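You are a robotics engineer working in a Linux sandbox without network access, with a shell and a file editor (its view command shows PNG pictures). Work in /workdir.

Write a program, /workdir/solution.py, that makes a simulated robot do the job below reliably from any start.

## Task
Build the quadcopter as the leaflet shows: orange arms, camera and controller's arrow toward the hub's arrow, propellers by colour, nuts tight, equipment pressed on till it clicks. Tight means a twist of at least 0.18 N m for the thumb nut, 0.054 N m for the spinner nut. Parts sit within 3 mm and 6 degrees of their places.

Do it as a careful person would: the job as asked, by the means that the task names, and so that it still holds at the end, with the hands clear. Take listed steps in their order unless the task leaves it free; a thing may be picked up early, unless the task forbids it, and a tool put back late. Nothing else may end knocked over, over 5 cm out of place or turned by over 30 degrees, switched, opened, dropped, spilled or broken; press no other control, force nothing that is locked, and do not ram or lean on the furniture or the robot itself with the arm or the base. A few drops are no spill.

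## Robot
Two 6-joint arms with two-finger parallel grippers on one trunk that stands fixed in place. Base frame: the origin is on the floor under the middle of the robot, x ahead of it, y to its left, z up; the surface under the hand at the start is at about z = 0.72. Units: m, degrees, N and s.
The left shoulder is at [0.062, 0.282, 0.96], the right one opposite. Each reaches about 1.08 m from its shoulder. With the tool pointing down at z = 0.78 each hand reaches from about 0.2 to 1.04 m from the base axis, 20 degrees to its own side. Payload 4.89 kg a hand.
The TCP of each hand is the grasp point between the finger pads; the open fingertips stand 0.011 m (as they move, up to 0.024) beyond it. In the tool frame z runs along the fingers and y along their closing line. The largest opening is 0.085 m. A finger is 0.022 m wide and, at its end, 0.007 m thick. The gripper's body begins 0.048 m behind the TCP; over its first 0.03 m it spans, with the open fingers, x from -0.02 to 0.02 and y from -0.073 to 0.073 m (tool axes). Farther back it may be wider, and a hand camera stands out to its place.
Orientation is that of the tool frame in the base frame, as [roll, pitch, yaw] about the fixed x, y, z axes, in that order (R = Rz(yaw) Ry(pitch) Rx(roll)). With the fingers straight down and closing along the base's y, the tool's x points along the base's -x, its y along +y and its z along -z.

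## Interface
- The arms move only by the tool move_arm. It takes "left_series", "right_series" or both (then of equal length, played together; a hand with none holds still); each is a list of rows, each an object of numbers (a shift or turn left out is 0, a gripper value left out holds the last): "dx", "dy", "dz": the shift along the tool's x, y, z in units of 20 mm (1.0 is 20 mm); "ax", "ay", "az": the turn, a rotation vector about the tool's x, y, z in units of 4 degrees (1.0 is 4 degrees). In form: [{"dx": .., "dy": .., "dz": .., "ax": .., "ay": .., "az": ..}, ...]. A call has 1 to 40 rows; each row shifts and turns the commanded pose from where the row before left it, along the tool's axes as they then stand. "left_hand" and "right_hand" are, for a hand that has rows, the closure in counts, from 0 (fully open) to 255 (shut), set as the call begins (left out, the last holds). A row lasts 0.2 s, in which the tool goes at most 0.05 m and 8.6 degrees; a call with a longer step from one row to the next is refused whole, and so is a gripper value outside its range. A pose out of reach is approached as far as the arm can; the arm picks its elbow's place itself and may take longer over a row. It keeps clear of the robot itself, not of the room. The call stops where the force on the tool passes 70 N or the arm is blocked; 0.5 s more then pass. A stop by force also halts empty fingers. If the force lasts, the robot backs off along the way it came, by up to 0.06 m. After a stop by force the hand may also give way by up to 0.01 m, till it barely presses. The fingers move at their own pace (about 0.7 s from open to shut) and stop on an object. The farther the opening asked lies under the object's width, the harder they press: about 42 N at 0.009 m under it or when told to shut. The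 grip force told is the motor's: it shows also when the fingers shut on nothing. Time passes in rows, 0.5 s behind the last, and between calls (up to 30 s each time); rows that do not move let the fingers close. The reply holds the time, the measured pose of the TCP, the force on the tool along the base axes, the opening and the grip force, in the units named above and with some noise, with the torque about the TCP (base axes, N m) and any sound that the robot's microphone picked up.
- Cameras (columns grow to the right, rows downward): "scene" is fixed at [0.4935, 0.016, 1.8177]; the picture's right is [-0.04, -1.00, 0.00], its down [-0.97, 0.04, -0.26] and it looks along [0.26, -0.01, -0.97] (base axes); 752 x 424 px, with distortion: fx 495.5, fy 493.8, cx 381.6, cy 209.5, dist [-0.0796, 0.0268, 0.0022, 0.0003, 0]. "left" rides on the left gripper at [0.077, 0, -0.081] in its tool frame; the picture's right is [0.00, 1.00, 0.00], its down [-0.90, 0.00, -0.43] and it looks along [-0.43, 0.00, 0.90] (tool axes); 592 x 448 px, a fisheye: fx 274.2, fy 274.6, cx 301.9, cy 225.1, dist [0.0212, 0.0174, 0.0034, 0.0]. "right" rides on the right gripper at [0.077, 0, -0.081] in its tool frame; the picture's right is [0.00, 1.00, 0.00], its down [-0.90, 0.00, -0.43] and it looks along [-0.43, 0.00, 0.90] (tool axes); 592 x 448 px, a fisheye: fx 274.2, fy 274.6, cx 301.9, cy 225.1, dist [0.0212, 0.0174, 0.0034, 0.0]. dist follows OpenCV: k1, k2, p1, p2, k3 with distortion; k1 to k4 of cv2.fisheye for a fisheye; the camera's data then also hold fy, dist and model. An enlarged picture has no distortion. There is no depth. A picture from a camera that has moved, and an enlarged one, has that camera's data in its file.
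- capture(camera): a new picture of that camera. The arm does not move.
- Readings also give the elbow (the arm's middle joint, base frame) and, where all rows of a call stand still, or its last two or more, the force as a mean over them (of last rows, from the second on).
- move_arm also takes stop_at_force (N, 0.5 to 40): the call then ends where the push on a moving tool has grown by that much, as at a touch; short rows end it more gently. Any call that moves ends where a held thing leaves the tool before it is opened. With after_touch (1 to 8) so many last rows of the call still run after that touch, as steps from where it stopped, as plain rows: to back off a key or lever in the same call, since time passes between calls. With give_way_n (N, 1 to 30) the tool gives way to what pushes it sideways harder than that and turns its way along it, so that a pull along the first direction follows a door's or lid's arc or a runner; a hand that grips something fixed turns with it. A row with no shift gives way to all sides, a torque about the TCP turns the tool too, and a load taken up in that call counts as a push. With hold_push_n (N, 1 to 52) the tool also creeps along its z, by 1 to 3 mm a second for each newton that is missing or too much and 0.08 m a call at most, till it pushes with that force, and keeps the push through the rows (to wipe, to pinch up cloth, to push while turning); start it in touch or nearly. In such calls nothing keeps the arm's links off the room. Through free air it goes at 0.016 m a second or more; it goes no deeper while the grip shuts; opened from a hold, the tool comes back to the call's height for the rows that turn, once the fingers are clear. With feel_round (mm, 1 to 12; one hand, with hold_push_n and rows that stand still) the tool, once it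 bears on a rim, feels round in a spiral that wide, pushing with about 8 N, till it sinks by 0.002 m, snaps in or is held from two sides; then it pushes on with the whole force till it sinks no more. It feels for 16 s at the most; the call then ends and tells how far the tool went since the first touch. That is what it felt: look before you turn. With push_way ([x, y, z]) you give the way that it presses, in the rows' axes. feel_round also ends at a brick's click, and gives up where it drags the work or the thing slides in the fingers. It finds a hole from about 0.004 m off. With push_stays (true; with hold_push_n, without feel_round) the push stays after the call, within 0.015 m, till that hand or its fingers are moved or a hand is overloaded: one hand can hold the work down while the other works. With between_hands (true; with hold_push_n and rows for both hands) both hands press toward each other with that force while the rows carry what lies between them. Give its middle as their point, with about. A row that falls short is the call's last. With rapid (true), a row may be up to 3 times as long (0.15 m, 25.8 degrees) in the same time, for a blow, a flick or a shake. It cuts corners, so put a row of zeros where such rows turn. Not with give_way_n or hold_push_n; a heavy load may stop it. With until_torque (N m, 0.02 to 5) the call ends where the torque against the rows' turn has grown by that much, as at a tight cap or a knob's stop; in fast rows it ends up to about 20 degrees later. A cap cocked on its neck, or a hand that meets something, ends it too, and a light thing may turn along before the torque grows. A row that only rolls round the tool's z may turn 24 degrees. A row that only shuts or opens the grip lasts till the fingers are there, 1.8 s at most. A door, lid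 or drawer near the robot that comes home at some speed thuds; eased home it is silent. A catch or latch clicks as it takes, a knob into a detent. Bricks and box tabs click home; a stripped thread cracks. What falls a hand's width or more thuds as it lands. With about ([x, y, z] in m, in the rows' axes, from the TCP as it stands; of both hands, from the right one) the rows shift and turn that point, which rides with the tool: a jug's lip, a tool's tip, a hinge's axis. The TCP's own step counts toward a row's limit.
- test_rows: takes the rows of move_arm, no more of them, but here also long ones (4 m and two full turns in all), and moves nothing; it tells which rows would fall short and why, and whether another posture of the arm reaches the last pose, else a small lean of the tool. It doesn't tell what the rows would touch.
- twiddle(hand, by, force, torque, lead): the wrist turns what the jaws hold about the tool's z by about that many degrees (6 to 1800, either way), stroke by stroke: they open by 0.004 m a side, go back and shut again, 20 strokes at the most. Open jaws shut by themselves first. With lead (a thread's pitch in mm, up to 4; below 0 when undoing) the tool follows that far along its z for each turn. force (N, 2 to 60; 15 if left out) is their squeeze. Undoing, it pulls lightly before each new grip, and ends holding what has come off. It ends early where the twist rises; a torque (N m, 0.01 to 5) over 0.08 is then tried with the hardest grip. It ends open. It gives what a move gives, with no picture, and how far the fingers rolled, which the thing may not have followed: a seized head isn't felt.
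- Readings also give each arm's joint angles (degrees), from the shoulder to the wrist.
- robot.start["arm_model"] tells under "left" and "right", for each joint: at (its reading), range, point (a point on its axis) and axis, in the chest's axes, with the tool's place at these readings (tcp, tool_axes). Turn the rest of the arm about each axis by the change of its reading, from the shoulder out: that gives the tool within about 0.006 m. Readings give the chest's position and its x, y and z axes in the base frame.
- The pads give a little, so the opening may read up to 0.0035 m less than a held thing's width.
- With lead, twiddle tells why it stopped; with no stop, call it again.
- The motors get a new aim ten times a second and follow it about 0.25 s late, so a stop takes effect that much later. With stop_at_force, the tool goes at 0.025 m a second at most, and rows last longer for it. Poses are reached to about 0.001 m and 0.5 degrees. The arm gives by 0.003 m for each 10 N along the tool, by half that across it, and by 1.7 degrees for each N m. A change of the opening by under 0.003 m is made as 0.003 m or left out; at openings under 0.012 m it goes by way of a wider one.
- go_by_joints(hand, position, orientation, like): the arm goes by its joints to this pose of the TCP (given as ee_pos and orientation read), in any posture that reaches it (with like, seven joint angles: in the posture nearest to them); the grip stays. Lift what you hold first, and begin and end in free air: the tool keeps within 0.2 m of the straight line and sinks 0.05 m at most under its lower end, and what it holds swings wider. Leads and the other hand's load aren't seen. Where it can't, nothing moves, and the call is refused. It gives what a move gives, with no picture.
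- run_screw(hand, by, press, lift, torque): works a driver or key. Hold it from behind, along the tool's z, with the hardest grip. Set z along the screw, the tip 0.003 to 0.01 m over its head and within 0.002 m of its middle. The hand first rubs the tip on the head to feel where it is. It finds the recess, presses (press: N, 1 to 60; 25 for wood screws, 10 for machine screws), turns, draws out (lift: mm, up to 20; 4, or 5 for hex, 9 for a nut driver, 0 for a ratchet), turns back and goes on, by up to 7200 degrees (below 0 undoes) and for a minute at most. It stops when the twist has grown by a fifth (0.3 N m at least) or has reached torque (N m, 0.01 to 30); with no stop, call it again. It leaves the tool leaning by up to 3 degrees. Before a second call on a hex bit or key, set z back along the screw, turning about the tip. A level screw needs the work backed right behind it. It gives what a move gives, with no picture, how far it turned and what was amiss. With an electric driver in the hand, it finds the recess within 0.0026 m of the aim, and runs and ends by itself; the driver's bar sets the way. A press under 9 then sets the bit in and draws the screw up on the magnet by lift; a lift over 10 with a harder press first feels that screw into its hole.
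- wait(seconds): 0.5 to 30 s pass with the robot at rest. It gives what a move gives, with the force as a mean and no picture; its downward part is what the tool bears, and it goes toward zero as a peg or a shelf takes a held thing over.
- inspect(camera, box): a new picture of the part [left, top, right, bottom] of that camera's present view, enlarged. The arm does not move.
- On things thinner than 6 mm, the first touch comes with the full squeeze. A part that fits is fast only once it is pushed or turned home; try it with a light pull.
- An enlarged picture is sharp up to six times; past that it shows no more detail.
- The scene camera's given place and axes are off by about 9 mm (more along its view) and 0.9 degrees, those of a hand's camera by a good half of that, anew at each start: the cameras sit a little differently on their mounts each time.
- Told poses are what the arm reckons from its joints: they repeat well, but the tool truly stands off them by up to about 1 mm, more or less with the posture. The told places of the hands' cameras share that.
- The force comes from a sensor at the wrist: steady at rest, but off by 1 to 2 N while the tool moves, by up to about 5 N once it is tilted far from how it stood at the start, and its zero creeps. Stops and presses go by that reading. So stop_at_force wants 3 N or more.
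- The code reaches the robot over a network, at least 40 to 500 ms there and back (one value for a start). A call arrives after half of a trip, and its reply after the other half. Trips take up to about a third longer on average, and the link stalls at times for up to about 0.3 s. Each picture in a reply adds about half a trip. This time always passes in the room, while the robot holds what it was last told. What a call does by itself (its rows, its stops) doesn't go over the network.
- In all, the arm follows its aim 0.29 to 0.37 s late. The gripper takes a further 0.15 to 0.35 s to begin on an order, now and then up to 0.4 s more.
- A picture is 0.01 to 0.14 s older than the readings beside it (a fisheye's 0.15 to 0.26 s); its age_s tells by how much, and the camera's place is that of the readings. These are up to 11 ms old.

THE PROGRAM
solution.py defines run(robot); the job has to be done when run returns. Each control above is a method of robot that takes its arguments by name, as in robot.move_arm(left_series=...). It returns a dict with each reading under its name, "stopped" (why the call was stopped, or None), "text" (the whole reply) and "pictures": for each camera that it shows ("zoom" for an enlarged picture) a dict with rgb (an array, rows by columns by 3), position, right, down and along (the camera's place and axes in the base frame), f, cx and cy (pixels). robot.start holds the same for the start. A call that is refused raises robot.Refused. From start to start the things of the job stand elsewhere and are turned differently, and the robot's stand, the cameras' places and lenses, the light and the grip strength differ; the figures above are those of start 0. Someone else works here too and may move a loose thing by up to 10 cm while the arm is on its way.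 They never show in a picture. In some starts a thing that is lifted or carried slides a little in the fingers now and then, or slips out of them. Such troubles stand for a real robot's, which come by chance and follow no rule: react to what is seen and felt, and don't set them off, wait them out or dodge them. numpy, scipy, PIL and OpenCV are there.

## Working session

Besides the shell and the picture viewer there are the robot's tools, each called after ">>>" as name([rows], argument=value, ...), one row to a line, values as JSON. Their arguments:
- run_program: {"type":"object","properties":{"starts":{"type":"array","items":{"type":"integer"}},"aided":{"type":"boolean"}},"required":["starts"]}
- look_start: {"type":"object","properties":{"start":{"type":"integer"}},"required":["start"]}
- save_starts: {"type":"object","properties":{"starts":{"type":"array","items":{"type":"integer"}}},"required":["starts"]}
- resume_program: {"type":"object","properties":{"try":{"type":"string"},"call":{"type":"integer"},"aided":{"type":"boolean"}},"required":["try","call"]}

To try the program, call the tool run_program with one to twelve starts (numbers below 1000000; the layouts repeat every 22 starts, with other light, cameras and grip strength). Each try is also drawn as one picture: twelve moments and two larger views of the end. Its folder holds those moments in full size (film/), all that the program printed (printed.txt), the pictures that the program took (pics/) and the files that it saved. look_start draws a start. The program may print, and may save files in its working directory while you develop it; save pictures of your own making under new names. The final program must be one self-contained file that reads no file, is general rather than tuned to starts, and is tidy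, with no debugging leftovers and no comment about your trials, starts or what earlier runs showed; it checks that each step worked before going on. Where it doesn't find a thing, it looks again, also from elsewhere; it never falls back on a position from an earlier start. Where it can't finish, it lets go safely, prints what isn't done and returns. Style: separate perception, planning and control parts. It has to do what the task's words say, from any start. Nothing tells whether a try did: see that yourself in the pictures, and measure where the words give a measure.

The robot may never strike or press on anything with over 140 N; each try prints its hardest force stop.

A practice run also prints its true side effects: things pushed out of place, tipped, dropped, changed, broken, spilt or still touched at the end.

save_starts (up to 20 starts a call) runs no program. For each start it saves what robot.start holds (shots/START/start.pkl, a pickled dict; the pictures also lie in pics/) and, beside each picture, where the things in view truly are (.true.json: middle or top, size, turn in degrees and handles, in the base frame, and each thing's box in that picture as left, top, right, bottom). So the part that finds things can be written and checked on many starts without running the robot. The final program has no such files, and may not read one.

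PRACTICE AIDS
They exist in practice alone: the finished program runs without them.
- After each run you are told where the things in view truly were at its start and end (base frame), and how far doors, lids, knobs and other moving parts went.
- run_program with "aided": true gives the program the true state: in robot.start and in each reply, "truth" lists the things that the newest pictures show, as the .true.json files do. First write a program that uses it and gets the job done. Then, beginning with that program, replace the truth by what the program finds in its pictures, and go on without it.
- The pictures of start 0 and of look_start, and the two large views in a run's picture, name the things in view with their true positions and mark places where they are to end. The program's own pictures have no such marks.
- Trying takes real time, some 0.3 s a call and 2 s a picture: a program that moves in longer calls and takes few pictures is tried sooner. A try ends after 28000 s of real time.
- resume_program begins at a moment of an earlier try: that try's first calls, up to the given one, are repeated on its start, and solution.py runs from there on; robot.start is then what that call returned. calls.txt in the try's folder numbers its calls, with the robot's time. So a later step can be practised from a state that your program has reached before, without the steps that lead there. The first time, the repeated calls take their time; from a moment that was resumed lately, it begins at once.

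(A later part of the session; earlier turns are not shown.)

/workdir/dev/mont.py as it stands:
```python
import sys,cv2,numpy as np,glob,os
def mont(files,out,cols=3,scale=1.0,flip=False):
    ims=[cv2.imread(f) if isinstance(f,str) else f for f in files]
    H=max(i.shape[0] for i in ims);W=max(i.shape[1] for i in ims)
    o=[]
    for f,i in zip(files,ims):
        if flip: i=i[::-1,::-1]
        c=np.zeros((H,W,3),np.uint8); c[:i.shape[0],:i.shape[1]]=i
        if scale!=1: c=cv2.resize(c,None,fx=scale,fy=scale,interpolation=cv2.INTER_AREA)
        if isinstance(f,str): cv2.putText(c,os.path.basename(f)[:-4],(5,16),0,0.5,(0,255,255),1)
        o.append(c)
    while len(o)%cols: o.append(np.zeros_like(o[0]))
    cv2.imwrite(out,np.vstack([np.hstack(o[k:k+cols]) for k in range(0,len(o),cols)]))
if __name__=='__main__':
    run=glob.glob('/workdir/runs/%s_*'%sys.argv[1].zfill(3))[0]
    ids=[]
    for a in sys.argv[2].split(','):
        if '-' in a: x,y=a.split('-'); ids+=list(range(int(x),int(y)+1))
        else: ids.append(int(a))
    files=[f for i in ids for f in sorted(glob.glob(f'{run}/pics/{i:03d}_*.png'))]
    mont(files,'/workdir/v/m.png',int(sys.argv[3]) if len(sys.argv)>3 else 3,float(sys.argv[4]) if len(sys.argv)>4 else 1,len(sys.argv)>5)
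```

```bash
cd /workdir && cat src/a_geometry.py src/f_plan.py
```

```text
"""Builds the small quadcopter of the leaflet with two arms.

The file has four parts: the parts' shapes, perception (pictures to poses), planning (grasps,
free places, arm postures) and control (motions and the building steps).  Lengths are in metres
and angles in degrees; only the shapes are written in millimetres.  A pose is a 4 x 4 matrix.
"""
import contextlib
import dataclasses
import functools
import itertools

import cv2
import numpy as np
from scipy import ndimage
from scipy.optimize import least_squares
from scipy.spatial import ConvexHull, cKDTree
from scipy.spatial.distance import cdist
from scipy.spatial.transform import Rotation

MM = 0.001
X, Y, Z = np.eye(3)


# ======================================================================================
# Geometry
# ======================================================================================

def pose(rotation=np.eye(3), place=(0.0, 0.0, 0.0)):
    T = np.eye(4)
    T[:3, :3], T[:3, 3] = rotation, place
    return T


def shift(*by):
    return pose(place=by[0] if len(by) == 1 else by)


def turn(axis, degrees=1.0):
    return pose(cv2.Rodrigues(np.radians(degrees) * np.asarray(axis, float))[0])


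def inverse(T):
    return np.linalg.inv(T)


def carry(T, points):
    return np.asarray(points) @ T[:3, :3].T + T[:3, 3]


def unit(v):
    return v / np.maximum(np.linalg.norm(v, axis=-1, keepdims=True), 1e-12)


def length(v):
    return float(np.linalg.norm(v))


def rotation_vector(T):
    return Rotation.from_matrix(T[:3, :3]).as_rotvec(degrees=True)


def angle_between(a, b):
    return float(np.degrees(np.arccos(np.clip(unit(a) @ unit(b), -1, 1))))


def bearing(v):
    return float(np.degrees(np.arctan2(v[1], v[0])))


def wrap(degrees, period=360.0):
    return (degrees + period / 2) % period - period / 2


def about(point, T):
    """The motion T, with its turn taken about a point."""
    return shift(point) @ T @ shift(-np.asarray(point))


def nudge(step):
    """A small motion from a shift and a rotation vector in radians."""
    return pose(cv2.Rodrigues(np.asarray(step[3:6], float))[0], step[:3])


def swing(a, b):
    """The least turn that takes direction a to direction b."""
    axis = np.cross(a, b)
    if length(axis) < 1e-9:
        axis = np.cross(a, X if abs(unit(a)[0]) < 0.9 else Y)
    return turn(unit(axis), angle_between(a, b))


def is_near(A, B, distance, degrees):
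    return length(A[:3, 3] - B[:3, 3]) < distance and length(rotation_vector(inverse(A) @ B)) < degrees


def between(A, B, share):
    T = A @ turn(rotation_vector(inverse(A) @ B), share)
    T[:3, 3] = A[:3, 3] + share * (B[:3, 3] - A[:3, 3])
    return T


# ======================================================================================
# Shapes: every part is a union of convex, coloured solids
# ======================================================================================

COLOURS = dict(table=(133, 175, 175), dark=(70, 70, 76), black=(25, 25, 28), steel=(175, 178, 182),
               grey=(200, 200, 205), white=(245, 245, 245), orange=(250, 130, 50),
               yellow=(240, 215, 45), brass=(190, 165, 40), red=(215, 45, 45),
               blue=(35, 95, 205), purple=(120, 60, 185), green=(60, 160, 80), wood=(230, 185, 115),
               chrome=(175, 178, 182))
COLOUR = {name: i for i, name in enumerate(COLOURS)}
MIRRORED = np.array([COLOUR['table'], COLOUR['steel'], COLOUR['white']])


class Solid:
    def __init__(self, points, colour):
        self.points, self.colour = np.asarray(points, float), colour
        hull = ConvexHull(self.points)
        corners = self.points[hull.simplices] - self.points[0]
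        self.volume = hull.volume
        self.centroid = self.points[0] + np.average(corners.sum(1) / 4, 0, abs(np.linalg.det(corners)))
        self.planes = hull.equations[np.unique(hull.equations.round(6), axis=0, return_index=True)[1]]
        self.middle = (self.points.min(0) + self.points.max(0)) / 2
        self.radius = np.linalg.norm(self.points - self.middle, axis=1).max()
        facet, corner = np.nonzero(hull.neighbors > np.arange(len(hull.neighbors))[:, None])
        ends = np.stack([hull.simplices[facet, (corner + k) % 3] for k in (1, 2)], 1)
        sides = hull.equations[np.stack([facet, hull.neighbors[facet, corner]], 1), :3]
        bent = (sides[:, 0] * sides[:, 1]).sum(1) < 0.99999
        self.ends, self.sides = ends[bent], sides[bent]

    def moved(self, T):
        return Solid(carry(T, self.points), self.colour)


def prism(outline, low, high, colour):
    return Solid([(x * MM, y * MM, z * MM) for z in (low, high) for x, y in outline], colour)


def mirrored(half):
    return list(half) + [(x, -y) for x, y in half if y]


def block(x0, x1, y0, y1, low, high, colour):
    return prism([(x0, y0), (x1, y0), (x1, y1), (x0, y1)], low, high, colour)


def stack(levels, colour, x=0.0):
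    """A solid through rectangles (half length, half width, height)."""
    return Solid([((x + i * a) * MM, j * b * MM, z * MM) for a, b, z in levels
                  for i in (-1, 1) for j in (-1, 1)], colour)


def lathe(profile, colour, x=0.0, y=0.0, facets=None):
    """A solid of revolution through (radius, height) pairs."""
    facets = facets or (16 if profile[0][0] < 4.5 else 28)
    a = np.arange(facets) * 2 * np.pi / facets
    grow = 1 + 3.3 / facets ** 2
    return Solid(np.vstack([np.stack([x + grow * r * np.cos(a), y + grow * r * np.sin(a), z + 0 * a], 1)
                            for r, z in profile]) * MM, colour)


def hole(radius, top, x=0.0, y=0.0):
    return lathe([(radius, top - 0.2), (radius, top + 0.03)], 'black', x, y)


class Shape:
    def __init__(self, solids):
        self.solids = solids
        self.points = np.vstack([s.points for s in solids])
        first = np.cumsum([0] + [len(s.points) for s in solids])
        self.ends = np.vstack([s.ends + k for s, k in zip(solids, first)])
        self.sides = np.vstack([s.sides for s in solids])
        self.sharp = (self.sides[:, 0] * self.sides[:, 1]).sum(1) < 0.8
        self.middles = np.array([s.middle for s in solids])
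        self.radii = np.array([s.radius for s in solids])
        self.centroid = np.average([s.centroid for s in solids], 0, [s.volume for s in solids])
        self.middle = (self.points.min(0) + self.points.max(0)) / 2
        self.radius = np.linalg.norm(self.points - self.middle, axis=1).max()

    def wire(self):
        """Points along all edges, at most one in each 2 mm cube."""
        a, b = self.points[self.ends[:, 0]], self.points[self.ends[:, 1]]
        points = np.vstack([np.linspace(p, q, 2 + int(length(q - p) / (2 * MM))) for p, q in zip(a, b)])
        return points[np.unique(np.floor(points / (2 * MM)), axis=0, return_index=True)[1]]

    def from_above(self, T, spacing):
        """The top surface of the placed shape on a grid: points and their colours."""
        placed = carry(T, self.points)
        low, high = np.floor(placed.min(0) / spacing), np.ceil(placed.max(0) / spacing)
        cells = np.mgrid[low[0]:high[0] + 1, low[1]:high[1] + 1, :1].reshape(3, -1).T * spacing
        cells[:, 2] = placed[:, 2].mean()
        eye = carry(T, self.middle) + 100 * Z
        rays = unit(cells - eye)
        far, colour, _, _ = cast([(self, T)], eye, rays)
        hit = np.isfinite(far)
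        return eye + rays[hit] * far[hit, None], colour[hit]

    def holds(self, points, depth):
        """Which points lie inside, deeper than some depth."""
        return np.any([(points @ solid.planes[:, :3].T + solid.planes[:, 3]).max(1) < -depth for solid in self.solids], 0)

    def cast(self, origin, rays):
        """Distance, colour and normal of the first surface that each unit ray meets."""
        far, colour, normal = np.full(len(rays), np.inf), np.zeros(len(rays), int), np.zeros((len(rays), 3))
        to = self.middles - origin
        near = (to * to).sum(1) - (rays @ to.T) ** 2 < self.radii ** 2
        for k in np.nonzero(near.any(0))[0]:
            solid, which = self.solids[k], np.nonzero(near[:, k])[0]
            slope = rays[which] @ solid.planes[:, :3].T
            t = -(solid.planes[:, :3] @ origin + solid.planes[:, 3]) / np.where(slope == 0, 1e-12, slope)
            entry = np.where(slope < 0, t, -np.inf)
            face, t_in = entry.argmax(1), entry.max(1)
            hit = (t_in < np.where(slope >= 0, t, np.inf).min(1)) & (t_in > 0) & (t_in < far[which])
            which = which[hit]
            far[which], colour[which], normal[which] = t_in[hit], COLOUR[solid.colour], solid.planes[face[hit], :3]
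        return far, colour, normal


def cast(bodies, origin, rays):
    """Casts rays at placed shapes; also tells which of them each ray meets (-1: none).

    Chrome takes the colour of what it mirrors: the table below, or the bright ceiling.
    """
    n = len(rays)
    far, colour, normal, owner = np.full(n, np.inf), np.zeros(n, int), np.zeros((n, 3)), np.full(n, -1)
    for k, (shape, T) in enumerate(bodies):
        local, ways = carry(inverse(T), origin), rays @ T[:3, :3]
        to = shape.middle - local
        which = np.nonzero(to @ to - (ways @ to) ** 2 < shape.radius ** 2)[0]
        if len(which):
            t, c, m = shape.cast(local, ways[which])
            hit = t < far[which]
            which = which[hit]
            far[which], colour[which], normal[which], owner[which] = t[hit], c[hit], m[hit] @ T[:3, :3].T, k
    chrome = colour == COLOUR['chrome']
    rise = rays[chrome, 2] - 2 * (rays[chrome] * normal[chrome]).sum(1) * normal[chrome, 2]
    colour[chrome] = MIRRORED[np.digitize(rise, (-0.35, 0.3))]
    return far, colour, normal, owner


# ======================================================================================
# Planning: free space and paths
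# ======================================================================================

def thinned(points, spacing):
    return points[np.unique(np.floor(points / spacing), axis=0, return_index=True)[1]]


def underside(shape, spacing):
    """Points on a shape's edges and on its faces that look along z."""
    over = turn(X, 180)
    return thinned(np.vstack([shape.wire, carry(over, shape.from_above(over, spacing)[0])]), spacing)


@functools.cache
def hand_points(*openings):
    """Points of the fingertips and of the rest of the hand, in the tool frame, for openings in millimetres."""
    fingers = [finger_shape(opening).solids for opening in openings]
    tips = [underside(Shape(solids[k:k + 2]), 4 * MM) for solids in fingers for k in (1, 4)]
    bulk = underside(Shape(fingers[0][::3] + wrist_solids()), 10 * MM)
    return np.vstack([points[(points[:, 2] > points[:, 2].max() - 9 * MM) | (np.arange(len(points)) % 3 == 0)]
                      for points in tips]), bulk


@functools.cache
def load_points(kind):
    return thinned(np.vstack([kind.shape.wire, kind.shape.from_above(np.eye(4), 4 * MM)[0]]), 6 * MM)


class Terrain:
    """The height of all that stands on the table, widened by three margins."""

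    def __init__(self, bodies, leftovers):
        self.height = np.array(leftovers, np.float32)
        for shape, T in bodies:
            points = shape.from_above(T, CELL)[0]
            np.maximum.at(self.height, cell_of(points), points[:, 2] - TABLE)
        self.near, self.wide = (cv2.dilate(self.height, disc(margin)) for margin in (2 * MM, 10 * MM))
        self.far = cv2.dilate(self.height, np.ones((51, 51), np.uint8))

    @staticmethod
    def gaps(height, poses, points):
        placed = points @ poses[:, :3, :3].transpose(0, 2, 1) + poses[:, None, :3, 3]
        return (placed[..., 2] - TABLE - height[cell_of(placed)]).min(1)

    def postures(self, linkage, tools):
        """Joint angles, and the spare to the joints' limits: below zero also where a link would hit something."""
        joints, spare, links = linkage.solve(tools)
        camera = tools[:, :3, :3] @ CAMERA_MOUNT[:3, 3] + tools[:, :3, 3]
        free = (links[..., 2] - TABLE - self.far[cell_of(links)]).min(1) > 70 * MM
        free &= np.linalg.norm(links[:, 2:4] - camera[:, None], axis=2).min(1) > 95 * MM
        for point in linkage.keep_off:
            free &= np.linalg.norm(np.concatenate([links, camera[:, None]], 1) - point, axis=2).min(1) > 0.19
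        return joints, np.where(free, spare, -1.0)

    def room(self, tools, *openings):
        """How much lower each tool pose could be before fingers or hand come too near to something."""
        tips, bulk = hand_points(*(round(opening / MM) for opening in openings))
        return np.minimum(self.gaps(self.near, tools, tips) - 1.1 * MM, self.gaps(self.wide, tools, bulk) - 3 * MM)


def leg(A, B, spin_by):
    """Poses from A to B: the tool's lean changes evenly, while it spins about the vertical by an angle."""
    count = 1 + int(max(length(B[:3, 3] - A[:3, 3]) / 0.015, abs(spin_by) / 7, angle_between(A[:3, 2], B[:3, 2]) / 5))
    shares = np.linspace(0, 1, count + 1)[1:, None]
    leans = [rotation_vector(swing(-Z, T[:3, 2])) for T in (A, B)]
    turns = (Rotation.from_rotvec(leans[0] + shares * (leans[1] - leans[0]), degrees=True)
             * Rotation.from_rotvec((spin_of(A) + shares * spin_by) * Z, degrees=True))
    poses = np.tile(np.eye(4), (count, 1, 1))
    poses[:, :3, :3], poses[:, :3, 3] = turns.as_matrix() @ DOWN[:3, :3], A[:3, 3] + shares * (B[:3, 3] - A[:3, 3])
    return poses


def spin_of(T):
    """A tool's turn about the vertical, once its lean is taken away."""
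    return bearing((swing(T[:3, 2], -Z) @ T @ inverse(DOWN))[:3, 0])


def plan_path(linkage, terrain, A, B, opening, load=np.zeros((0, 3))):
    """Tool poses from A to B that keep hand, load and arm clear and within reach; None if none is found."""
    points = np.vstack([*hand_points(round(opening / MM)), load])
    joints = linkage.solve([A, B])[0]
    spin_by = wrap(spin_of(B) - spin_of(A))
    spin_by += 360 * np.round(((joints[1] - joints[0])[::5] @ np.sign(linkage.axes[::5, 2]) - spin_by) / 360)
    ends = terrain.gaps(terrain.wide, np.array([A, B]), points)
    least_spare = min(terrain.postures(linkage, np.array([A, B]))[1].min(), 2) - 2
    detours = sorted(itertools.product((0, 0.02, 0.045, 0.07, 0.1, 0.15, 0.22), (0, 0.04, 0.1, 0.2), (0, 1)), key=sum)
    for rise, pull, straighten in detours:
        stops = [A]
        for T in (A, B):
            above = shift(0, 0, max(min(A[2, 3], B[2, 3]) + rise - T[2, 3], rise / 4)) @ T
            inward = shift(pull * unit(np.r_[linkage.points[0, :2] - T[:2, 3], 0])) @ above
            inward = about(inward[:3, 3], swing(T[:3, 2], -Z)) @ inward if straighten else inward
            stops += [between(T, above, 0.3 if pull else 1), inward][::1 if T is A else -1]
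        stops.append(B)
        path = np.concatenate([leg(P, Q, spin_by * (k == 2)) for k, (P, Q) in enumerate(zip(stops, stops[1:]))])
        along, spare = terrain.postures(linkage, path)
        from_ends = np.linalg.norm(path[:, None, :3, 3] - [A[:3, 3], B[:3, 3]], axis=2)
< truncated lines 340-414 >
... continue
        line = np.linspace(-pinch.half, pinch.half, 41)
        offsets, depths = (grid.ravel() for grid in (
            np.meshgrid([0.0], pinch.seat_depths) if seating else
            np.meshgrid(np.unique(np.linspace(-pinch.aside, pinch.aside, 5)),
                        np.arange(-12 * MM, pinch.half + 5 * MM, min(MM, pinch.half / 5)))))
        for pitch in np.arange(-kind.lean, kind.lean + 1, 10) if seating else range(0, 360, 15):
            frame = pinch.frame @ turn(Y, pitch) @ OVER
            if (T @ frame)[2, 2] > -0.4:
                continue
            along, across = -np.cos(np.radians(pitch)) * line, -np.sin(np.radians(pitch)) * line
            covered = 2 * pinch.half * ((along <= depths[:, None]) & (abs(across - offsets[:, None]) <= 11 * MM)).mean(1)
            grips = np.tile(frame, (len(depths), 1, 1))
            grips[:, :3, 3] = carry(frame, np.c_[offsets, 0 * depths, depths - tip_reach(pinch.width)])
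            cost = 4 * np.maximum(1 - covered / min(2 * pinch.half, 11 * MM), 0) + abs(offsets) / (8 * MM) + pinch.rank
            cost += 0.6 * np.arange(len(depths)) + abs(pitch) / 8 if seating else abs(depths - 0.6 * pinch.half) / (12 * MM)
            good = covered >= min(3.2 * MM, 1.2 * pinch.half)
            found.append((grips[good], np.full(good.sum(), pinch.width), cost[good]))
    return [np.concatenate(column) for column in zip(*found)] if found else None


def table_room(tools, widths):
    """How much lower each tool pose could be before the pads' corners come too near to the table."""
    lowest = (tools[:, 2, 3] + tools[:, 2, 2] * tip_reach(widths) - abs(tools[:, 2, 0]) * PAD_WIDTH / 2
              - abs(tools[:, 2, 1]) * (widths / 2 + 15 * MM))
    return lowest - TABLE - 1.1 * MM


def straddles(shape, grip, width, opening):
    """Whether the hand can close on a part without meeting it anywhere but between the pads."""
    x, y, z = np.abs(carry(inverse(grip), shape.wire) - [0, 0, tip_reach(width)]).T
    behind = carry(inverse(grip), shape.wire)[:, 2] < tip_reach(width) + 0.3 * MM
    fingers = (x < np.where(z < 34 * MM, 12 * MM, 21 * MM)) & (y > width / 2 + MM)
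    fingers &= y < opening / 2 + np.interp(z / MM, [4, 6, 34, 44], [9, 15, 16, 34]) * MM
    return not (behind & (fingers | ((z > 62 * MM) & (x < 24 * MM)) | (z > 98 * MM))).any()


def span(shape, grip, width):
    """The middle and the width of what the fingers have to pass on their way to a grip."""
    x, y, z = carry(inverse(grip), shape.wire).T
    y = np.r_[y[(abs(x) < 12 * MM) & (z < tip_reach(width))], -width / 2, width / 2]
    return (y.min() + y.max()) / 2, np.ptp(y)


def lean_cost(tools):
    return (np.degrees(np.arccos(np.clip(-tools[:, 2, 2], -1, 1))) / 35) ** 2


def backed(tools, by):
    return tools @ shift(0, 0, -by)


def picks(thing, linkage, terrain, grips, skew):
    """Which of the grips a hand can take a thing with where it lies, the tool's poses for them, and the costs."""
    poses, widths, costs = grips
    tools, tips = thing.pose @ poses, tip_reach(widths)[:, None]
    points = tools[:, :3, 3] + tools[:, :3, 2] * tips
    tools = turn(Z, skew) @ tools
    tools[:, :3, 3] = points - tools[:, :3, 2] * tips
    good = np.nonzero(table_room(tools, widths) > 0)[0]
    for stage in (tools, shift(0, 0, LIFT) @ tools, backed(tools, LOOK_BACK)):
        good = good[terrain.postures(linkage, stage[good])[1] > 0]
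    costs = costs[good] + lean_cost(tools[good]) + strain(*terrain.postures(linkage, tools[good]))
    order = np.argsort(costs)
    return good[order], tools[good[order]], costs[order]


def transfers(thing, goals, goal_costs, linkages, terrain, seating, askew):
    """Ways to take a thing and set it at one of the goal poses, the easiest first.

    The terrain holds all but the thing itself.  seating: the goals are seats on the build, not on the table.
    askew: the part may be taken with the jaws not square to it.  Where the pads would touch the table, a long part
    may be let go just above it.
    """
    grips = grips_for(thing, seating)
    ways = [(0, SPARE_OPENING), (0, 8 * MM)] + [(skew, 10 * MM) for skew in (15, -15, 28, -28, 38, -38) if askew]
    for skew, spare_opening in ways if grips else ():
        options = []
        for side, linkage in linkages.items():
            kept = 0
            for k, tool, cost in zip(*picks(thing, linkage, terrain, grips, skew)):
                grip, width = grips[0][k], grips[1][k]
                aside, wide = span(thing.kind.shape, inverse(thing.pose) @ tool, width) if skew else (0, width)
                tool, opening = tool @ shift(0, aside, 0), min(wide + spare_opening, WIDEST)
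                puts = goals @ grip
                raised = np.maximum(0.2 * MM - table_room(puts, width), 0)
                puts[:, 2, 3] += raised
                good = np.nonzero((raised < thing.kind.shape.radius / 16) & (puts[:, 2, 2] < -0.4))[0]
                if (not len(good) or opening < wide + 6 * MM or not straddles(thing.kind.shape, grip, width, opening)
                        or terrain.room(np.array([tool, backed(tool, 30 * MM)]), opening, width).min() < 0):
                    continue
                for stage in (puts, shift(0, 0, thing.kind.hover + LIFT) @ puts, backed(puts, LOOK_BACK)):
                    good = good[terrain.postures(linkage, stage[good])[1] > 1]
                costs = (goal_costs + raised / MM + lean_cost(puts))[good] + strain(*terrain.postures(linkage, puts[good]))
                tight = terrain.gaps(terrain.wide, tool[None], hand_points(round(opening / MM))[0])[0] < 0
                for j in np.argsort(costs)[:40]:
                    if terrain.room(puts[good[j]][None], width + RELEASE_OPENING)[0] >= 0:
                        goal = puts[good[j]] @ inverse(grip)
                        options.append((cost + costs[j] + tight, Transfer(side, grip, width, opening, skew, aside, goal)))
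                        kept += 1
                        break
                if kept >= 25:
                    break
        yield from (transfer for _, transfer in sorted(options, key=lambda option: option[0]))


def free_spots(occupied, table, radius, near, count=10):
    """Places with free table round them, those near a point first, and their costs."""
    clear = np.minimum(distance_to(occupied) - radius, distance_to(~table) - radius + 15 * MM)
    clear[np.arange(CELLS[0]) % 5 > 0] = clear[:, np.arange(CELLS[1]) % 5 > 0] = 0
    spots, clear = cell_points(clear > 22 * MM, TABLE), clear[clear > 22 * MM]
    costs = (4 * np.linalg.norm(spots - near, axis=1) + 40 * np.maximum(70 * MM - clear, 0)
             + 25 * np.maximum(np.linalg.norm(spots[:, :2], axis=1) - 0.74, 0))
    chosen = []
    while len(chosen) < count and np.isfinite(costs).any():
        chosen.append((spots[costs.argmin()], costs.min()))
        costs = np.where(np.linalg.norm(spots - chosen[-1][0], axis=1) < 60 * MM, np.inf, costs)
    return chosen


@functools.cache
def whole_shape():
    return Shape([solid.moved(step.on_hub) for step in STEPS for solid in step.kind.shape.solids])


def rank_sites(fixed, loose, table, linkages):
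    """Where to build, best first: clear of what is fixed, with little to clear away, and all seats in reach."""
    outline = thinned(whole_shape().from_above(np.eye(4), CELL)[0] * [1, 1, 0], 12 * MM)[:, :2]
    feet = np.array([carry(step.on_hub, 97 * MM * X)[:2] for step in STEPS if step.number == 2])
    middles, yaws = np.mgrid[0.46:0.82:0.01, -0.24:0.25:0.02, :1].reshape(3, -1).T + TABLE * Z, np.arange(0, 360, 15)

    def least(distances, points):
        return np.stack([distances[cell_of(middles[:, None, :2] + points @ turn(Z, yaw)[:2, :2].T)].min(1)
                         for yaw in yaws], 1)

    costs = (4 * np.hypot(middles[:, 0] - 0.6, middles[:, 1]))[:, None] + 100 * (least(distance_to(fixed), outline) < 25 * MM)
    costs += 1.5 * np.cos(np.radians(yaws)) ** 2
    edge = least(distance_to(~table), feet)
    costs += 100 * (edge < 20 * MM) + 20 * np.maximum(60 * MM - edge, 0)
    for thing in loose:
        gap = least(distance_to(footprint(*thing.body)), outline)
        costs += (gap < 30 * MM) * (3 if thing.kind.propped else 1.2) + 10 * np.clip(60 * MM - gap, 0, 30 * MM)
    tools = [np.array([step.on_hub @ twin @ step.kind.pinches[0].frame @ OVER @ shift(0, 0, -20 * MM)
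                       for twin in step.kind.twins()[::5 if not step.kind.fold else 1]]) for step in STEPS]
    sites = []
    for i, j in zip(*np.unravel_index(np.argsort(costs, axis=None)[:150], costs.shape)):
        site = shift(middles[i]) @ turn(Z, yaws[j])
        spares = np.array([[linkage.solve(site @ options)[1].max() for linkage in linkages.values()] for options in tools])
        sites.append((costs[i, j] + 0.1 * np.clip(12 - spares, 0, 12).sum() + 50 * (spares.max(1) < 3).sum(), site))
    return [site for _, site in sorted(sites, key=lambda found: found[0])]


def is_roofed(thing, bodies):
    """Whether some bodies reach over a part, so that it cannot be lifted."""
    points, roof = thing.kind.shape.from_above(thing.pose, CELL)[0], Terrain(bodies, np.zeros(CELLS)).height
    return (points[:, 2] - TABLE + 2 * MM < cv2.erode(roof, disc(2 * MM))[cell_of(points)]).sum() > 2


def slides(built, stray, terrain, table):
    """Shifts along the table that take the build clear of a stray part, best first.  The terrain holds neither."""
    points = thinned(carry(built[0].pose, joined(built).wire), 6 * MM)
    heights, own = points[:, 2] - TABLE + MM, Terrain([stray.body], np.zeros(CELLS)).height
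    to_stray, to_edge, found = distance_to(footprint(*stray.body)), distance_to(~table), []
    for way, far in itertools.product(ROUND, (0.05, 0.08, 0.11, 0.14)):
        by = carry(turn(Z, way), far * X)
        cells = cell_of(points + np.linspace(0.1, 1, 20)[:, None, None] * by)
        if (heights > terrain.near[cells]).all() and to_edge[cells][-1, heights < 5 * MM].min() > 20 * MM:
            brushes = 3 * (heights < own[cells]).any(1).mean() + 2 * (heights < terrain.wide[cells]).any()
            remote = 4 * length(built[0].pose[:2, 3] + by[:2] - [0.6, 0]) + 4 * far
            found.append((brushes + remote + 80 * max(50 * MM - to_stray[cells][-1].min(), 0), by))
    return [by for _, by in sorted(found, key=lambda option: option[0])]


def resting_goals(thing, rests, spots, facing):
    """New poses for a part on free spots, and their costs.

    Upright, its front should have the bearing given as facing; else its top should point to a side, where the
    hand can lean to stand it up.
    """
    goals, costs, fold = [], [], thing.kind.fold
    for rest in rests:
        upright = tilt_of(rest) < 15
        twins = [np.eye(4)] if upright else thing.kind.twins()[::1 if fold else 2]
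        for (spot, cost), yaw, twin in itertools.product(spots if upright else spots[:4], ROUND[::1 if upright else 2], twins):
            goal = shift(spot) @ turn(Z, yaw) @ rest @ twin
            if not upright:
                cost += abs(abs(bearing(goal[:3, 2])) - 65) / 40
            elif fold and facing is not None:
                cost += abs(wrap(yaw - facing, 360 / fold)) / 60
            alike = angle_between(goal[:3, 2], thing.pose[:3, 2]) < 35 and (
                not (upright and fold) or abs(wrap(yaw - bearing(thing.pose[:3, 0]), 360 / fold)) < 35)
            goals.append(goal)
            costs.append(cost + 20 * (alike and length(spot[:2] - thing.middle[:2]) < 80 * MM))
    return np.array(goals), np.array(costs)


def first_workable(thing, options, linkages, terrain, homes):
    """The first of some transfers for which there are paths to the part and on to the goal; None if there is none."""
    for transfer in itertools.islice(options, 40):
        linkage, tool = linkages[transfer.side], transfer.tool_for(thing.pose)
        above_goal = shift(0, 0, thing.kind.hover + LIFT) @ transfer.goal @ transfer.grip
        load = carry(inverse(transfer.grip), load_points(thing.kind))
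        if (plan_path(linkage, terrain, homes[transfer.side], backed(tool, LOOK_BACK), transfer.opening) is not None
                and plan_path(linkage, terrain, shift(0, 0, LIFT) @ tool, above_goal, transfer.width, load) is not None):
            return transfer
    return None


# ======================================================================================
# Planning: a second hand holds the deck while the thumb nut is turned
# ======================================================================================

DECK_WIDTH, SWEEP = 48 * MM, range(-90, 91, 30)


def arm_balls(linkage, tools, opening):
    """Balls that cover a hand and its arm at some tool poses: rows of a centre and a radius."""
    points = thinned(np.vstack(hand_points(round(opening / MM))), 18 * MM)
    hand = np.vstack([carry(tool, points) for tool in tools])
    links = linkage.solve(tools)[2]
    links = np.linspace(links[:, :-1], links[:, 1:], 4).reshape(-1, 3)
    return np.c_[np.vstack([hand, links]), np.repeat([6 * MM, 62 * MM], [len(hand), len(links)])]


def gap_between(balls, others):
    return (cdist(balls[:, :3], others[:, :3]) - balls[:, 3:] - others[:, 3]).min()


def plan_steadying(deck, on_nut, worker, helper, home, terrain):
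    """The helper's grip in the deck's frame, and the worker's pose on the nut that leaves room for it; or None.

    worker and helper are the arms' linkages.  The terrain holds all but the deck and the nut.
    """
    grips = [turn(Z, end) @ shift(76 * MM, 0, -MM) @ turn(Y, lean) @ turn(Z, roll) @ OVER @ shift(0, 0, -tip_reach(DECK_WIDTH))
             for end in (0, 180) for lean, roll in ((30, 0), (38, 0), (45, 0), (50, 180), (58, 180))]
    opening, now, options = DECK_WIDTH + SPARE_OPENING, worker.solve(on_nut)[0][0, 5], []
    for grip in grips:
        tools = np.array([backed(deck @ grip, by) for by in (0, LOOK_BACK)])
        joints, spare = terrain.postures(helper, tools)
        path = plan_path(helper, terrain, home, tools[1], opening) if spare.min() > 3 else None
        if path is None or terrain.room(tools, opening, DECK_WIDTH).min() < 0:
            continue
        there, on_way = arm_balls(helper, tools, opening), arm_balls(helper, path[::3], WIDEST)
        for roll in range(-180, 181, 30):
            sweep = np.array([on_nut @ turn(Z, roll + extra) for extra in SWEEP])
            turned, free = terrain.postures(worker, sweep)
            if free.min() > 2 and abs(abs(turned[:, 5].mean() - now) - abs(roll)) < 5:
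                gap = min(gap_between(there, arm_balls(worker, sweep, 35 * MM)),
                          gap_between(on_way, arm_balls(worker, sweep[3:4], 35 * MM)) - 10 * MM)
                cost = strain(joints, spare).max() + strain(turned, free).max() + abs(roll) / 200 - min(gap, 35 * MM) / (5 * MM)
                options += [(cost, grip, sweep[3])] if gap > 8 * MM else []
    return min(options, key=lambda option: option[0])[1:] if options else None
```

```bash
cd /workdir && cat dev/t5.py dev/harness.py dev/core.py dev/lint.py
```

```text
"""offline: strays on the table round the build"""
from p2 import *
import collections
rng=np.random.default_rng(1); st=int(sys.argv[1]); res=collections.Counter()
for trial in range(int(sys.argv[2])):
    k=int(rng.choice([1,3,5,6,7,8,9,10,11,12,15,16,19])); b=setup(st); B=b.bench
    d=pickle.load(open(f'/workdir/runs/021_start{st}/keep/state{k-1:02d}.pkl','rb')); th=lambda L:[Thing(KN[n],T,None if j is None else STEPS[j],*e) for n,T,j,*e in L]
    B.table=np.unpackbits(d['table']).reshape(CELLS)>0; B.leaflet,B.leftovers,B.built,B.loose,b.site=d['leaflet'],np.float32(d['left']),th(d['built']),th(d['loose']),d['site']
    kind=STEPS[k].kind; t=b.choose(kind); J=joined(B.built)
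    for _ in range(1000):
        rests=[r for r in kind.rests if tilt_of(r)<120 and (kind not in (CANOPY,DECK,GREEN_PROPELLER,WHITE_PROPELLER) or tilt_of(r)<15)]
        T=shift(*(B.built[0].pose[:2,3]+rng.uniform(-.11,.11,2)),TABLE)@turn(Z,rng.uniform(0,360))@rests[rng.integers(len(rests))]
        if not J.holds(carry(inverse(B.built[0].pose)@T,kind.shape.wire),-MM).any() and not kind.shape.holds(carry(inverse(T)@B.built[0].pose,J.wire),-MM).any(): break
    else: continue
    t.pose=T; n=[]; f=b.slide_build
    def sl(x):
        a=B.built[0].pose[:2,3].copy(); ok=f(x); n.append((B.built[0].pose[:2,3]-a).round(2).tolist() if ok else 'no'); return ok
    b.slide_build=sl; b.r.w=.018; t0=time.time()
    try: b.do(STEPS[k]); out='ok'
    except Setback as e: out=str(e)
    res[out,bool(n)]+=1; print(k,kind.name,'r%.0f t%.0f'%(1000*length(t.middle[:2]*0+carry(T,kind.shape.middle)[:2]-d['built'][0][1][:2,3]),tilt_of(T)),n,out,'takes',b.n,'%.0fs'%(time.time()-t0),flush=True)
print(res)
"""dev wrapper: logs to log.txt, dumps overlays to dump/, saves state per step, resumes"""
import core
from core import *
import traceback
NAMES={'hub':'quadcopter hub','orange arm':'motor arm','black arm':'motor arm','top deck':'top deck','green propeller':'small propeller','white propeller':'small propeller','thumb nut':'thumb nut','controller':'flight controller','battery':'small battery','camera':'nose camera','canopy':'snap canopy','mast':'compass mast','spinner nut':'spinner nut'}
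KN={s.kind.name:s.kind for s in STEPS}; BY={id(k.shape):k for k in KN.values()}
class G: quiet=False; t=0; truth=[]; n=0; calls=0; robot=None; last={}; keep=False
def log(*a):
    with open('log.txt','a') as f: print('%4d %4.0f'%(G.calls,G.t),*a,file=f)
def f1(v,k=1): return '['+' '.join('%.1f'%(x*k) for x in v)+']'
class Spy:
    def __init__(s,r): s.r=r; s.start=r.start; s.Refused=r.Refused
    def __getattr__(s,name):
        def call(**k):
            rep=getattr(s.r,name)(**k); G.t=rep.get('time',G.t); G.calls=getattr(s.r,'_n',G.calls+2)-1
            if rep.get('pictures'): G.truth=rep.get('truth') or []; G.last=next(iter(rep['pictures'].values()))
            snd=[l for l in rep['text'].split('\n') if l.startswith('heard')]
            if snd: log('   ',name,snd)
            if rep['stopped'] and 'changed by as much' not in rep['stopped']: log('   STOPPED',name,rep['stopped'][:200])
            return rep
        return call
def vs_truth(kind,T):
    if kind is None: return ''
    m=carry(T,kind.shape.middle); tr=[t for t in G.truth if t['name']==NAMES[kind.name]]
    if not tr: return 'tr -'
    t=min(tr,key=lambda t:length(m-t['centre'])); dy=wrap(bearing(T[:3,0])-t['yaw']+(0 if 'arm' in t['name'] or 'prop' in t['name'] else 90),360/kind.fold) if kind.fold else 0
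    return 'tr %s y%.0f t%.0f/%d'%(f1(m-t['centre'],1000),dy,tilt_of(T),t['tilt'])
def dump(tag,views,shape,T,others):
    os.makedirs('dump',exist_ok=True); G.n+=1
    for k,v in enumerate(views): cv2.imwrite(f'dump/{G.n:03d}{"abcdef"[k]}_{tag}.jpg',draw(v,shape,T,others),[cv2.IMWRITE_JPEG_QUALITY,88])
    return G.n
def keep(name,obj):
    os.makedirs('keep',exist_ok=True); pickle.dump(obj,open(f'keep/{name}.pkl','wb'))
def slim(v): return dict(rgb=cv2.imencode('.png',v.rgb)[1],f=v.f,centre=v.centre,fisheye=v.fisheye,tool=v.tool,camera=v.camera,opening=G.opening)
def wrap_fn(name):
    def deco(w): f=getattr(core,name); setattr(core,name,lambda *a,**k: w(f,*a,**k))
    return deco
def wrap_m(cls,name):
    def deco(w): f=getattr(cls,name); setattr(cls,name,lambda *a,**k: w(f,*a,**k))
    return deco
@wrap_fn('track')
def _(f,views,shape,T,slack,others,*a,**k):
    P,q=f(views,shape,T,slack,others,*a,**k)
    if G.quiet: return P,q
    who=sys._getframe(2).f_code.co_name; kind=BY.get(id(shape)); name=(kind.name if kind else 'build').replace(' ','')
    F=np.eye(3); d=(carry(P,shape.middle)-carry(T,shape.middle))@F; r=rotation_vector(P@inverse(T))@F
    log('  ',who,name,'#%d'%dump(who+'_'+name,views,shape,P,others),'q%.2f'%q,f1(d,1000),f1(r),vs_truth(kind,P)); return P,q
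@wrap_fn('track_held')
def _(f,view,shape,T,pads,others):
    G.quiet=True; P,q=f(view,shape,T,pads,others); G.quiet=False; kind=BY[id(shape)]; S=inverse(pads)@P@inverse(T)@pads
    log('   held','#%d'%dump('held_'+kind.name.replace(' ',''),[view],shape,P,others),'q%.2f'%q,f1(S[:3,3],1000),f1(rotation_vector(S)),vs_truth(kind,P),'SLID' if S[2,3]>1.2*MM else ''); return P,q
@wrap_fn('locate')
def _(f,views,kind,near,reach,known):
    t=time.process_time(); P,q=f(views,kind,near,reach,known); n=dump('loc_'+kind.name.replace(' ',''),views,kind.shape,P,known)
    keep(f'loc{n:03d}',dict(views=[slim(v) for v in views],kind=kind.name,near=near,reach=reach,P=P,truth=G.truth,others=[(BY[id(s)].name,Q) for s,Q in known if id(s) in BY]))
    log('   locate',kind.name,'#%d'%n,'q%.2f'%q,'at',f1(P[:3,3],1000),vs_truth(kind,P),'cpu%.0f'%(time.process_time()-t)); return P,q
@wrap_fn('plan_steadying')
def _(f,deck,on_nut,*a):
    t=time.process_time(); p=f(deck,on_nut,*a); log('   steady',p and (f1(p[0][:3,3],1000),'lean %.0f'%angle_between((deck@p[0])[:3,2],-Z),'roll %.0f'%rotation_vector(inverse(on_nut)@p[1])[2]),'cpu%.1f'%(time.process_time()-t)); return p
@wrap_fn('identify')
def _(f,views,kind,T,others):
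    t=time.process_time(); P,q=f(views,kind,T,others); n=dump('id_'+kind.name.replace(' ',''),views,kind.shape,P,others)
    keep(f'id{n:03d}',dict(views=[slim(v) for v in views],kind=kind.name,T=T,P=P,truth=G.truth,others=[(BY[id(s)].name,Q) for s,Q in others if id(s) in BY]))
    log('   identify',kind.name,'#%d'%n,'q%.2f'%q.min(),'at',f1(P[:3,3],1000),'moved',f1(carry(P,kind.shape.middle)-carry(T,kind.shape.middle),1000),vs_truth(kind,P),'cpu%.0f'%(time.process_time()-t)); return P,q
@wrap_fn('fit_mount')
def _(f,views,shape,T):
    M,P,q=f(views,shape,T); E=inverse(CAMERA_MOUNT)@M; log('   mount',len(views),f1(E[:3,3],1000),f1(rotation_vector(E)),'q%.2f'%q,vs_truth(HUB,P)); return M,P,q
@wrap_m(Bench,'take_stock')
def _(f,s,views):
    t=time.process_time(); ok=f(s,views); miss=[k.name for k in KN.values() if sum(x.kind is k for x in s.loose+s.built)<sum(x.kind is k for x in STEPS)]
    log('   stock',ok,'missing',miss,'cpu%.0f'%(time.process_time()-t)); G.n+=1; keep(f'stock{G.n:03d}',dict(views=[slim(v) for v in views],built=[(x.kind.name,x.pose) for x in s.built],loose=[(x.kind.name,x.pose) for x in s.loose])); return ok
@wrap_m(Hand,'view')
def _(f,s,reply): G.opening=s.opening; return f(s,reply)
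@wrap_m(Hand,'lower')
def _(f,s,goal):
    e=(s.pose[:3,3]-goal[:3,3]); h=f(s,goal); log('   lower from',f1(e,1000),'to',f1(s.pose[:3,3]-goal[:3,3],1000),'touch' if s.stopped else 'NO TOUCH','F',f1(s.force)); return h
@wrap_m(Hand,'press')
def _(f,s,limit):
    z=s.pose[2,3]; c=f(s,limit); log('   press',limit,c,'sank %.1f'%((z-s.pose[2,3])*1000),'F',f1(s.force)); return c
@wrap_m(Hand,'twiddle')
def _(f,s,*a):
    p=s.pose; d=f(s,*a); log('   twiddle',a[0],'%.0f'%(d*360),f1(s.pose[:3,3]-p[:3,3],1000),'F',f1(s.force),'open %.1f'%(s.opening*1000)); return d
@wrap_m(Hand,'set_fingers')
def _(f,s,o):
    f(s,o)
    if o==0: log('   shut %.1f'%(s.opening*1000),'F',f1(s.force))
@wrap_m(Handler,'take')
def _(f,s,thing,tr):
    tool=tr.tool_for(thing.pose); log('  TAKE',thing.kind.name,tr.side,f1(carry(tr.grip,tip_reach(tr.width)*Z),1000),'lean %.0f/%.0f'%(angle_between(tool[:3,2],-Z),angle_between((tr.goal@tr.grip)[:3,2],-Z)),'skew',tr.skew,'open %.0f'%(tr.opening*1000),'to',f1(tr.goal[:3,3],1000),'t%.0f'%tilt_of(tr.goal))
    h=f(s,thing,tr); return h
@wrap_m(Setback,'__init__')
def _(f,s,what,lost=False): log('SETBACK',what,lost); f(s,what,lost)
def frame_truth(b):
    H=b.bench.built[0].pose; out=[]
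    for t in G.truth:
        if t['name'] in('quadcopter hub','top deck','motor arm') and length(np.array(t['centre'][:2])-H[:2,3])<.1: out.append('%s%.0f'%(t['name'][-4:].strip()[0],wrap(t['yaw']-bearing(b.site[:3,0])+(45 if 'arm' in t['name'] else 0),90)))
    return ' '.join(out)
def save(b,k):
    B=b.bench; th=lambda L:[(t.kind.name,t.pose,None if t.step is None else STEPS.index(t.step),t.examined,t.astray,t.gap) for t in L]
    keep(f'state{k:02d}',dict(table=np.packbits(B.table),leaflet=B.leaflet,left=np.float16(B.leftovers),built=th(B.built),loose=th(B.loose),site=b.site,mounts={s:h.mount for s,h in b.hands.items()},call=G.calls))
def restore(b,path):
    d=pickle.load(open(path,'rb')); B=b.bench; th=lambda L:[Thing(KN[n],T,None if k is None else STEPS[k],*e) for n,T,k,*e in L]
    B.table=np.unpackbits(d['table']).reshape(CELLS)>0; B.leaflet,B.leftovers,B.built,B.loose,b.site=d['leaflet'],np.float32(d['left']),th(d['built']),th(d['loose']),d['site']
    for s,h in b.hands.items(): h.mount=d['mounts'][s]
class Done(Exception): pass
def add_drops(robot,share):
    seed=int(abs(robot.start['left_ee_pos'][0])*1e4+abs(robot.start['right_ee_pos'][2])*1e5)+share[1]; rng=np.random.default_rng(seed); tried=set()
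    @wrap_m(Builder,'seat')
    def _(f,s,hand,step,seat):
        first=step not in tried; tried.add(step); u,d=rng.random(2)
        if not first or u>share[0](step): return f(s,hand,step,seat)
        goal=shift(0,0,step.kind.hover+LIFT)@s.bench.part(step.carrier).pose@seat@inverse(hand.hold.pose)
        path=plan_path(hand.linkage,s.terrain(hand.hold.thing),hand.pose,goal,hand.opening,carry(hand.hold.pose,load_points(step.kind)))
        if path is None: return f(s,hand,step,seat)
        r=np.linalg.norm((path@hand.hold.pose)[:,:2,3]-s.bench.built[0].pose[:2,3],axis=1); inside=np.nonzero(r<max(0.12,r[-1]+0.02))[0]; k=max(inside[int(d*len(inside))],2)
        hand.follow(path[:k]); log('DROP',step.kind.name,'r %.0f'%(r[k-1]*1000),'z %.0f'%(((hand.pose@hand.hold.pose)[2,3]-TABLE)*1000)); w=hand.hold.width; hand.hold=None; hand.set_fingers(w+0.012); G.robot.wait(seconds=1)
        raise Setback('dropped',lost=True)
@wrap_m(Handler,'slide_build')
def _(f,s,stray):
    a=s.bench.built[0].pose[:3,3].copy(); t=time.process_time(); ok=f(s,stray); log('  SLIDE',stray.kind.name,ok,f1(s.bench.built[0].pose[:3,3]-a,1000),'cpu%.0f'%(time.process_time()-t)); return ok
def go(robot,state=None,until=99,only=None,drops=None):
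    G.robot=robot
    if drops: add_drops(robot,drops)
    if state:
        s=int(state.split('_start')[1].split('/')[0]); base=pickle.load(open('/workdir/runs/'+state.split('/')[0]+'/keep/start.pkl','rb'))
        robot.start={**base,**{k:v for k,v in robot.move_arm(left_series=[{}]).items() if k!='pictures'}}
    keep('start',robot.start); G.truth=robot.start.get('truth') or []
    @wrap_m(Builder,'__init__')
    def _(f,s,r):
        f(s,r); G.b=s
        if state: restore(s,'/workdir/runs/%s/keep/state%02d.pkl'%(state.split('/')[0],int(state.split('/')[1]))); s.lost=False
    @wrap_m(Builder,'do')
    def _(f,s,step):
        k=STEPS.index(step)
        if k<len(s.bench.built) and s.bench.built[k].examined and not s.bench.built[k].gap: return
        if k>=until: raise Done
        log('STEP',k,step.kind.name,'cpu %.0f'%time.process_time()); f(s,step); save(s,k); log('DONE',k,frame_truth(s))
    try:
        if only: only(Builder(Spy(robot)))
        else: core.run(Spy(robot))
    except Done: pass
    except Exception: log(traceback.format_exc()); raise
    import resource; log('END cpu %.0f mem %d MB'%(time.process_time(),resource.getrusage(0).ru_maxrss//1024))
import glob,os,pickle,sys,json,time
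for _f in sorted(glob.glob('/workdir/src/*.py')):
    exec(compile(open(_f).read(),_f,'exec'))
sys.path.insert(0,'/workdir/dev')
from mont import mont
np.set_printoptions(suppress=True,precision=3,linewidth=200)
def told(pic):
    R=np.stack([pic['right'],pic['down'],pic['along']],1); u,_,v=np.linalg.svd(R)
    return pose(u@v,pic['position'])
def draw(view,shape,T,others=(),im=None,col=(0,0,255),sp=3):
    im=view.rgb[:,:,::-1].copy() if im is None else im
    o=Outline(view,shape,T,others,sp)
    for u in o.pixels: 
        x,y=np.round(u).astype(int); im[y,x]=col
    return im
"""poor man's pyflakes: undefined globals, unused names, unknown attributes, long lines"""
import ast,glob,builtins,re,symtable,sys
src=''.join(open(f).read() for f in sorted(glob.glob('/workdir/src/*.py')))
tree=ast.parse(src); top=symtable.symtable(src,'s','exec')
defined={s.get_name() for s in top.get_symbols() if s.is_assigned() or s.is_imported() or s.is_namespace()}
used=set()
def walk(t):
    for s in t.get_symbols():
        n=s.get_name()
        if s.is_referenced() and (s.is_global() or t is top):
            used.add(n)
            if n not in defined and not hasattr(builtins,n): print('undefined',n,'in',t.get_name())
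        if t.get_type().value=='function' and s.is_local() and not s.is_referenced() and not n.startswith(('_','.')) and n!='self':
            if not any(n in [x.get_name() for x in c.get_symbols() if x.is_free()] for c in all_children(t)): print('unused local',n,'in',t.get_name())
    for c in t.get_children(): walk(c)
def all_children(t):
    for c in t.get_children(): yield c; yield from all_children(c)
walk(top)
print('unused globals',sorted(defined-used))
meths={f.name for c in ast.walk(tree) if isinstance(c,ast.ClassDef) for f in c.body if isinstance(f,ast.FunctionDef)}
fields={f.target.id for c in ast.walk(tree) if isinstance(c,ast.ClassDef) for f in c.body if isinstance(f,ast.AnnAssign)}
stored={a.attr for a in ast.walk(tree) if isinstance(a,ast.Attribute) and isinstance(a.ctx,ast.Store)}
loaded={a.attr for a in ast.walk(tree) if isinstance(a,ast.Attribute) and isinstance(a.ctx,ast.Load)}
print('unused members',sorted(m for m in (meths|fields|stored)-loaded if not m.startswith('__')))
own={a.attr for a in ast.walk(tree) if isinstance(a,ast.Attribute) and isinstance(a.ctx,ast.Load) and not (isinstance(a.value,ast.Name) and a.value.id in('np','cv2','ndimage','itertools','functools','Rotation','dataclasses','contextlib'))}
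print('foreign attrs',' '.join(sorted(own-meths-fields-stored)))
L=src.split('\n'); print(len(L),'lines; over 120:',sum(len(l)>120 for l in L),'max',max(map(len,L)))
```

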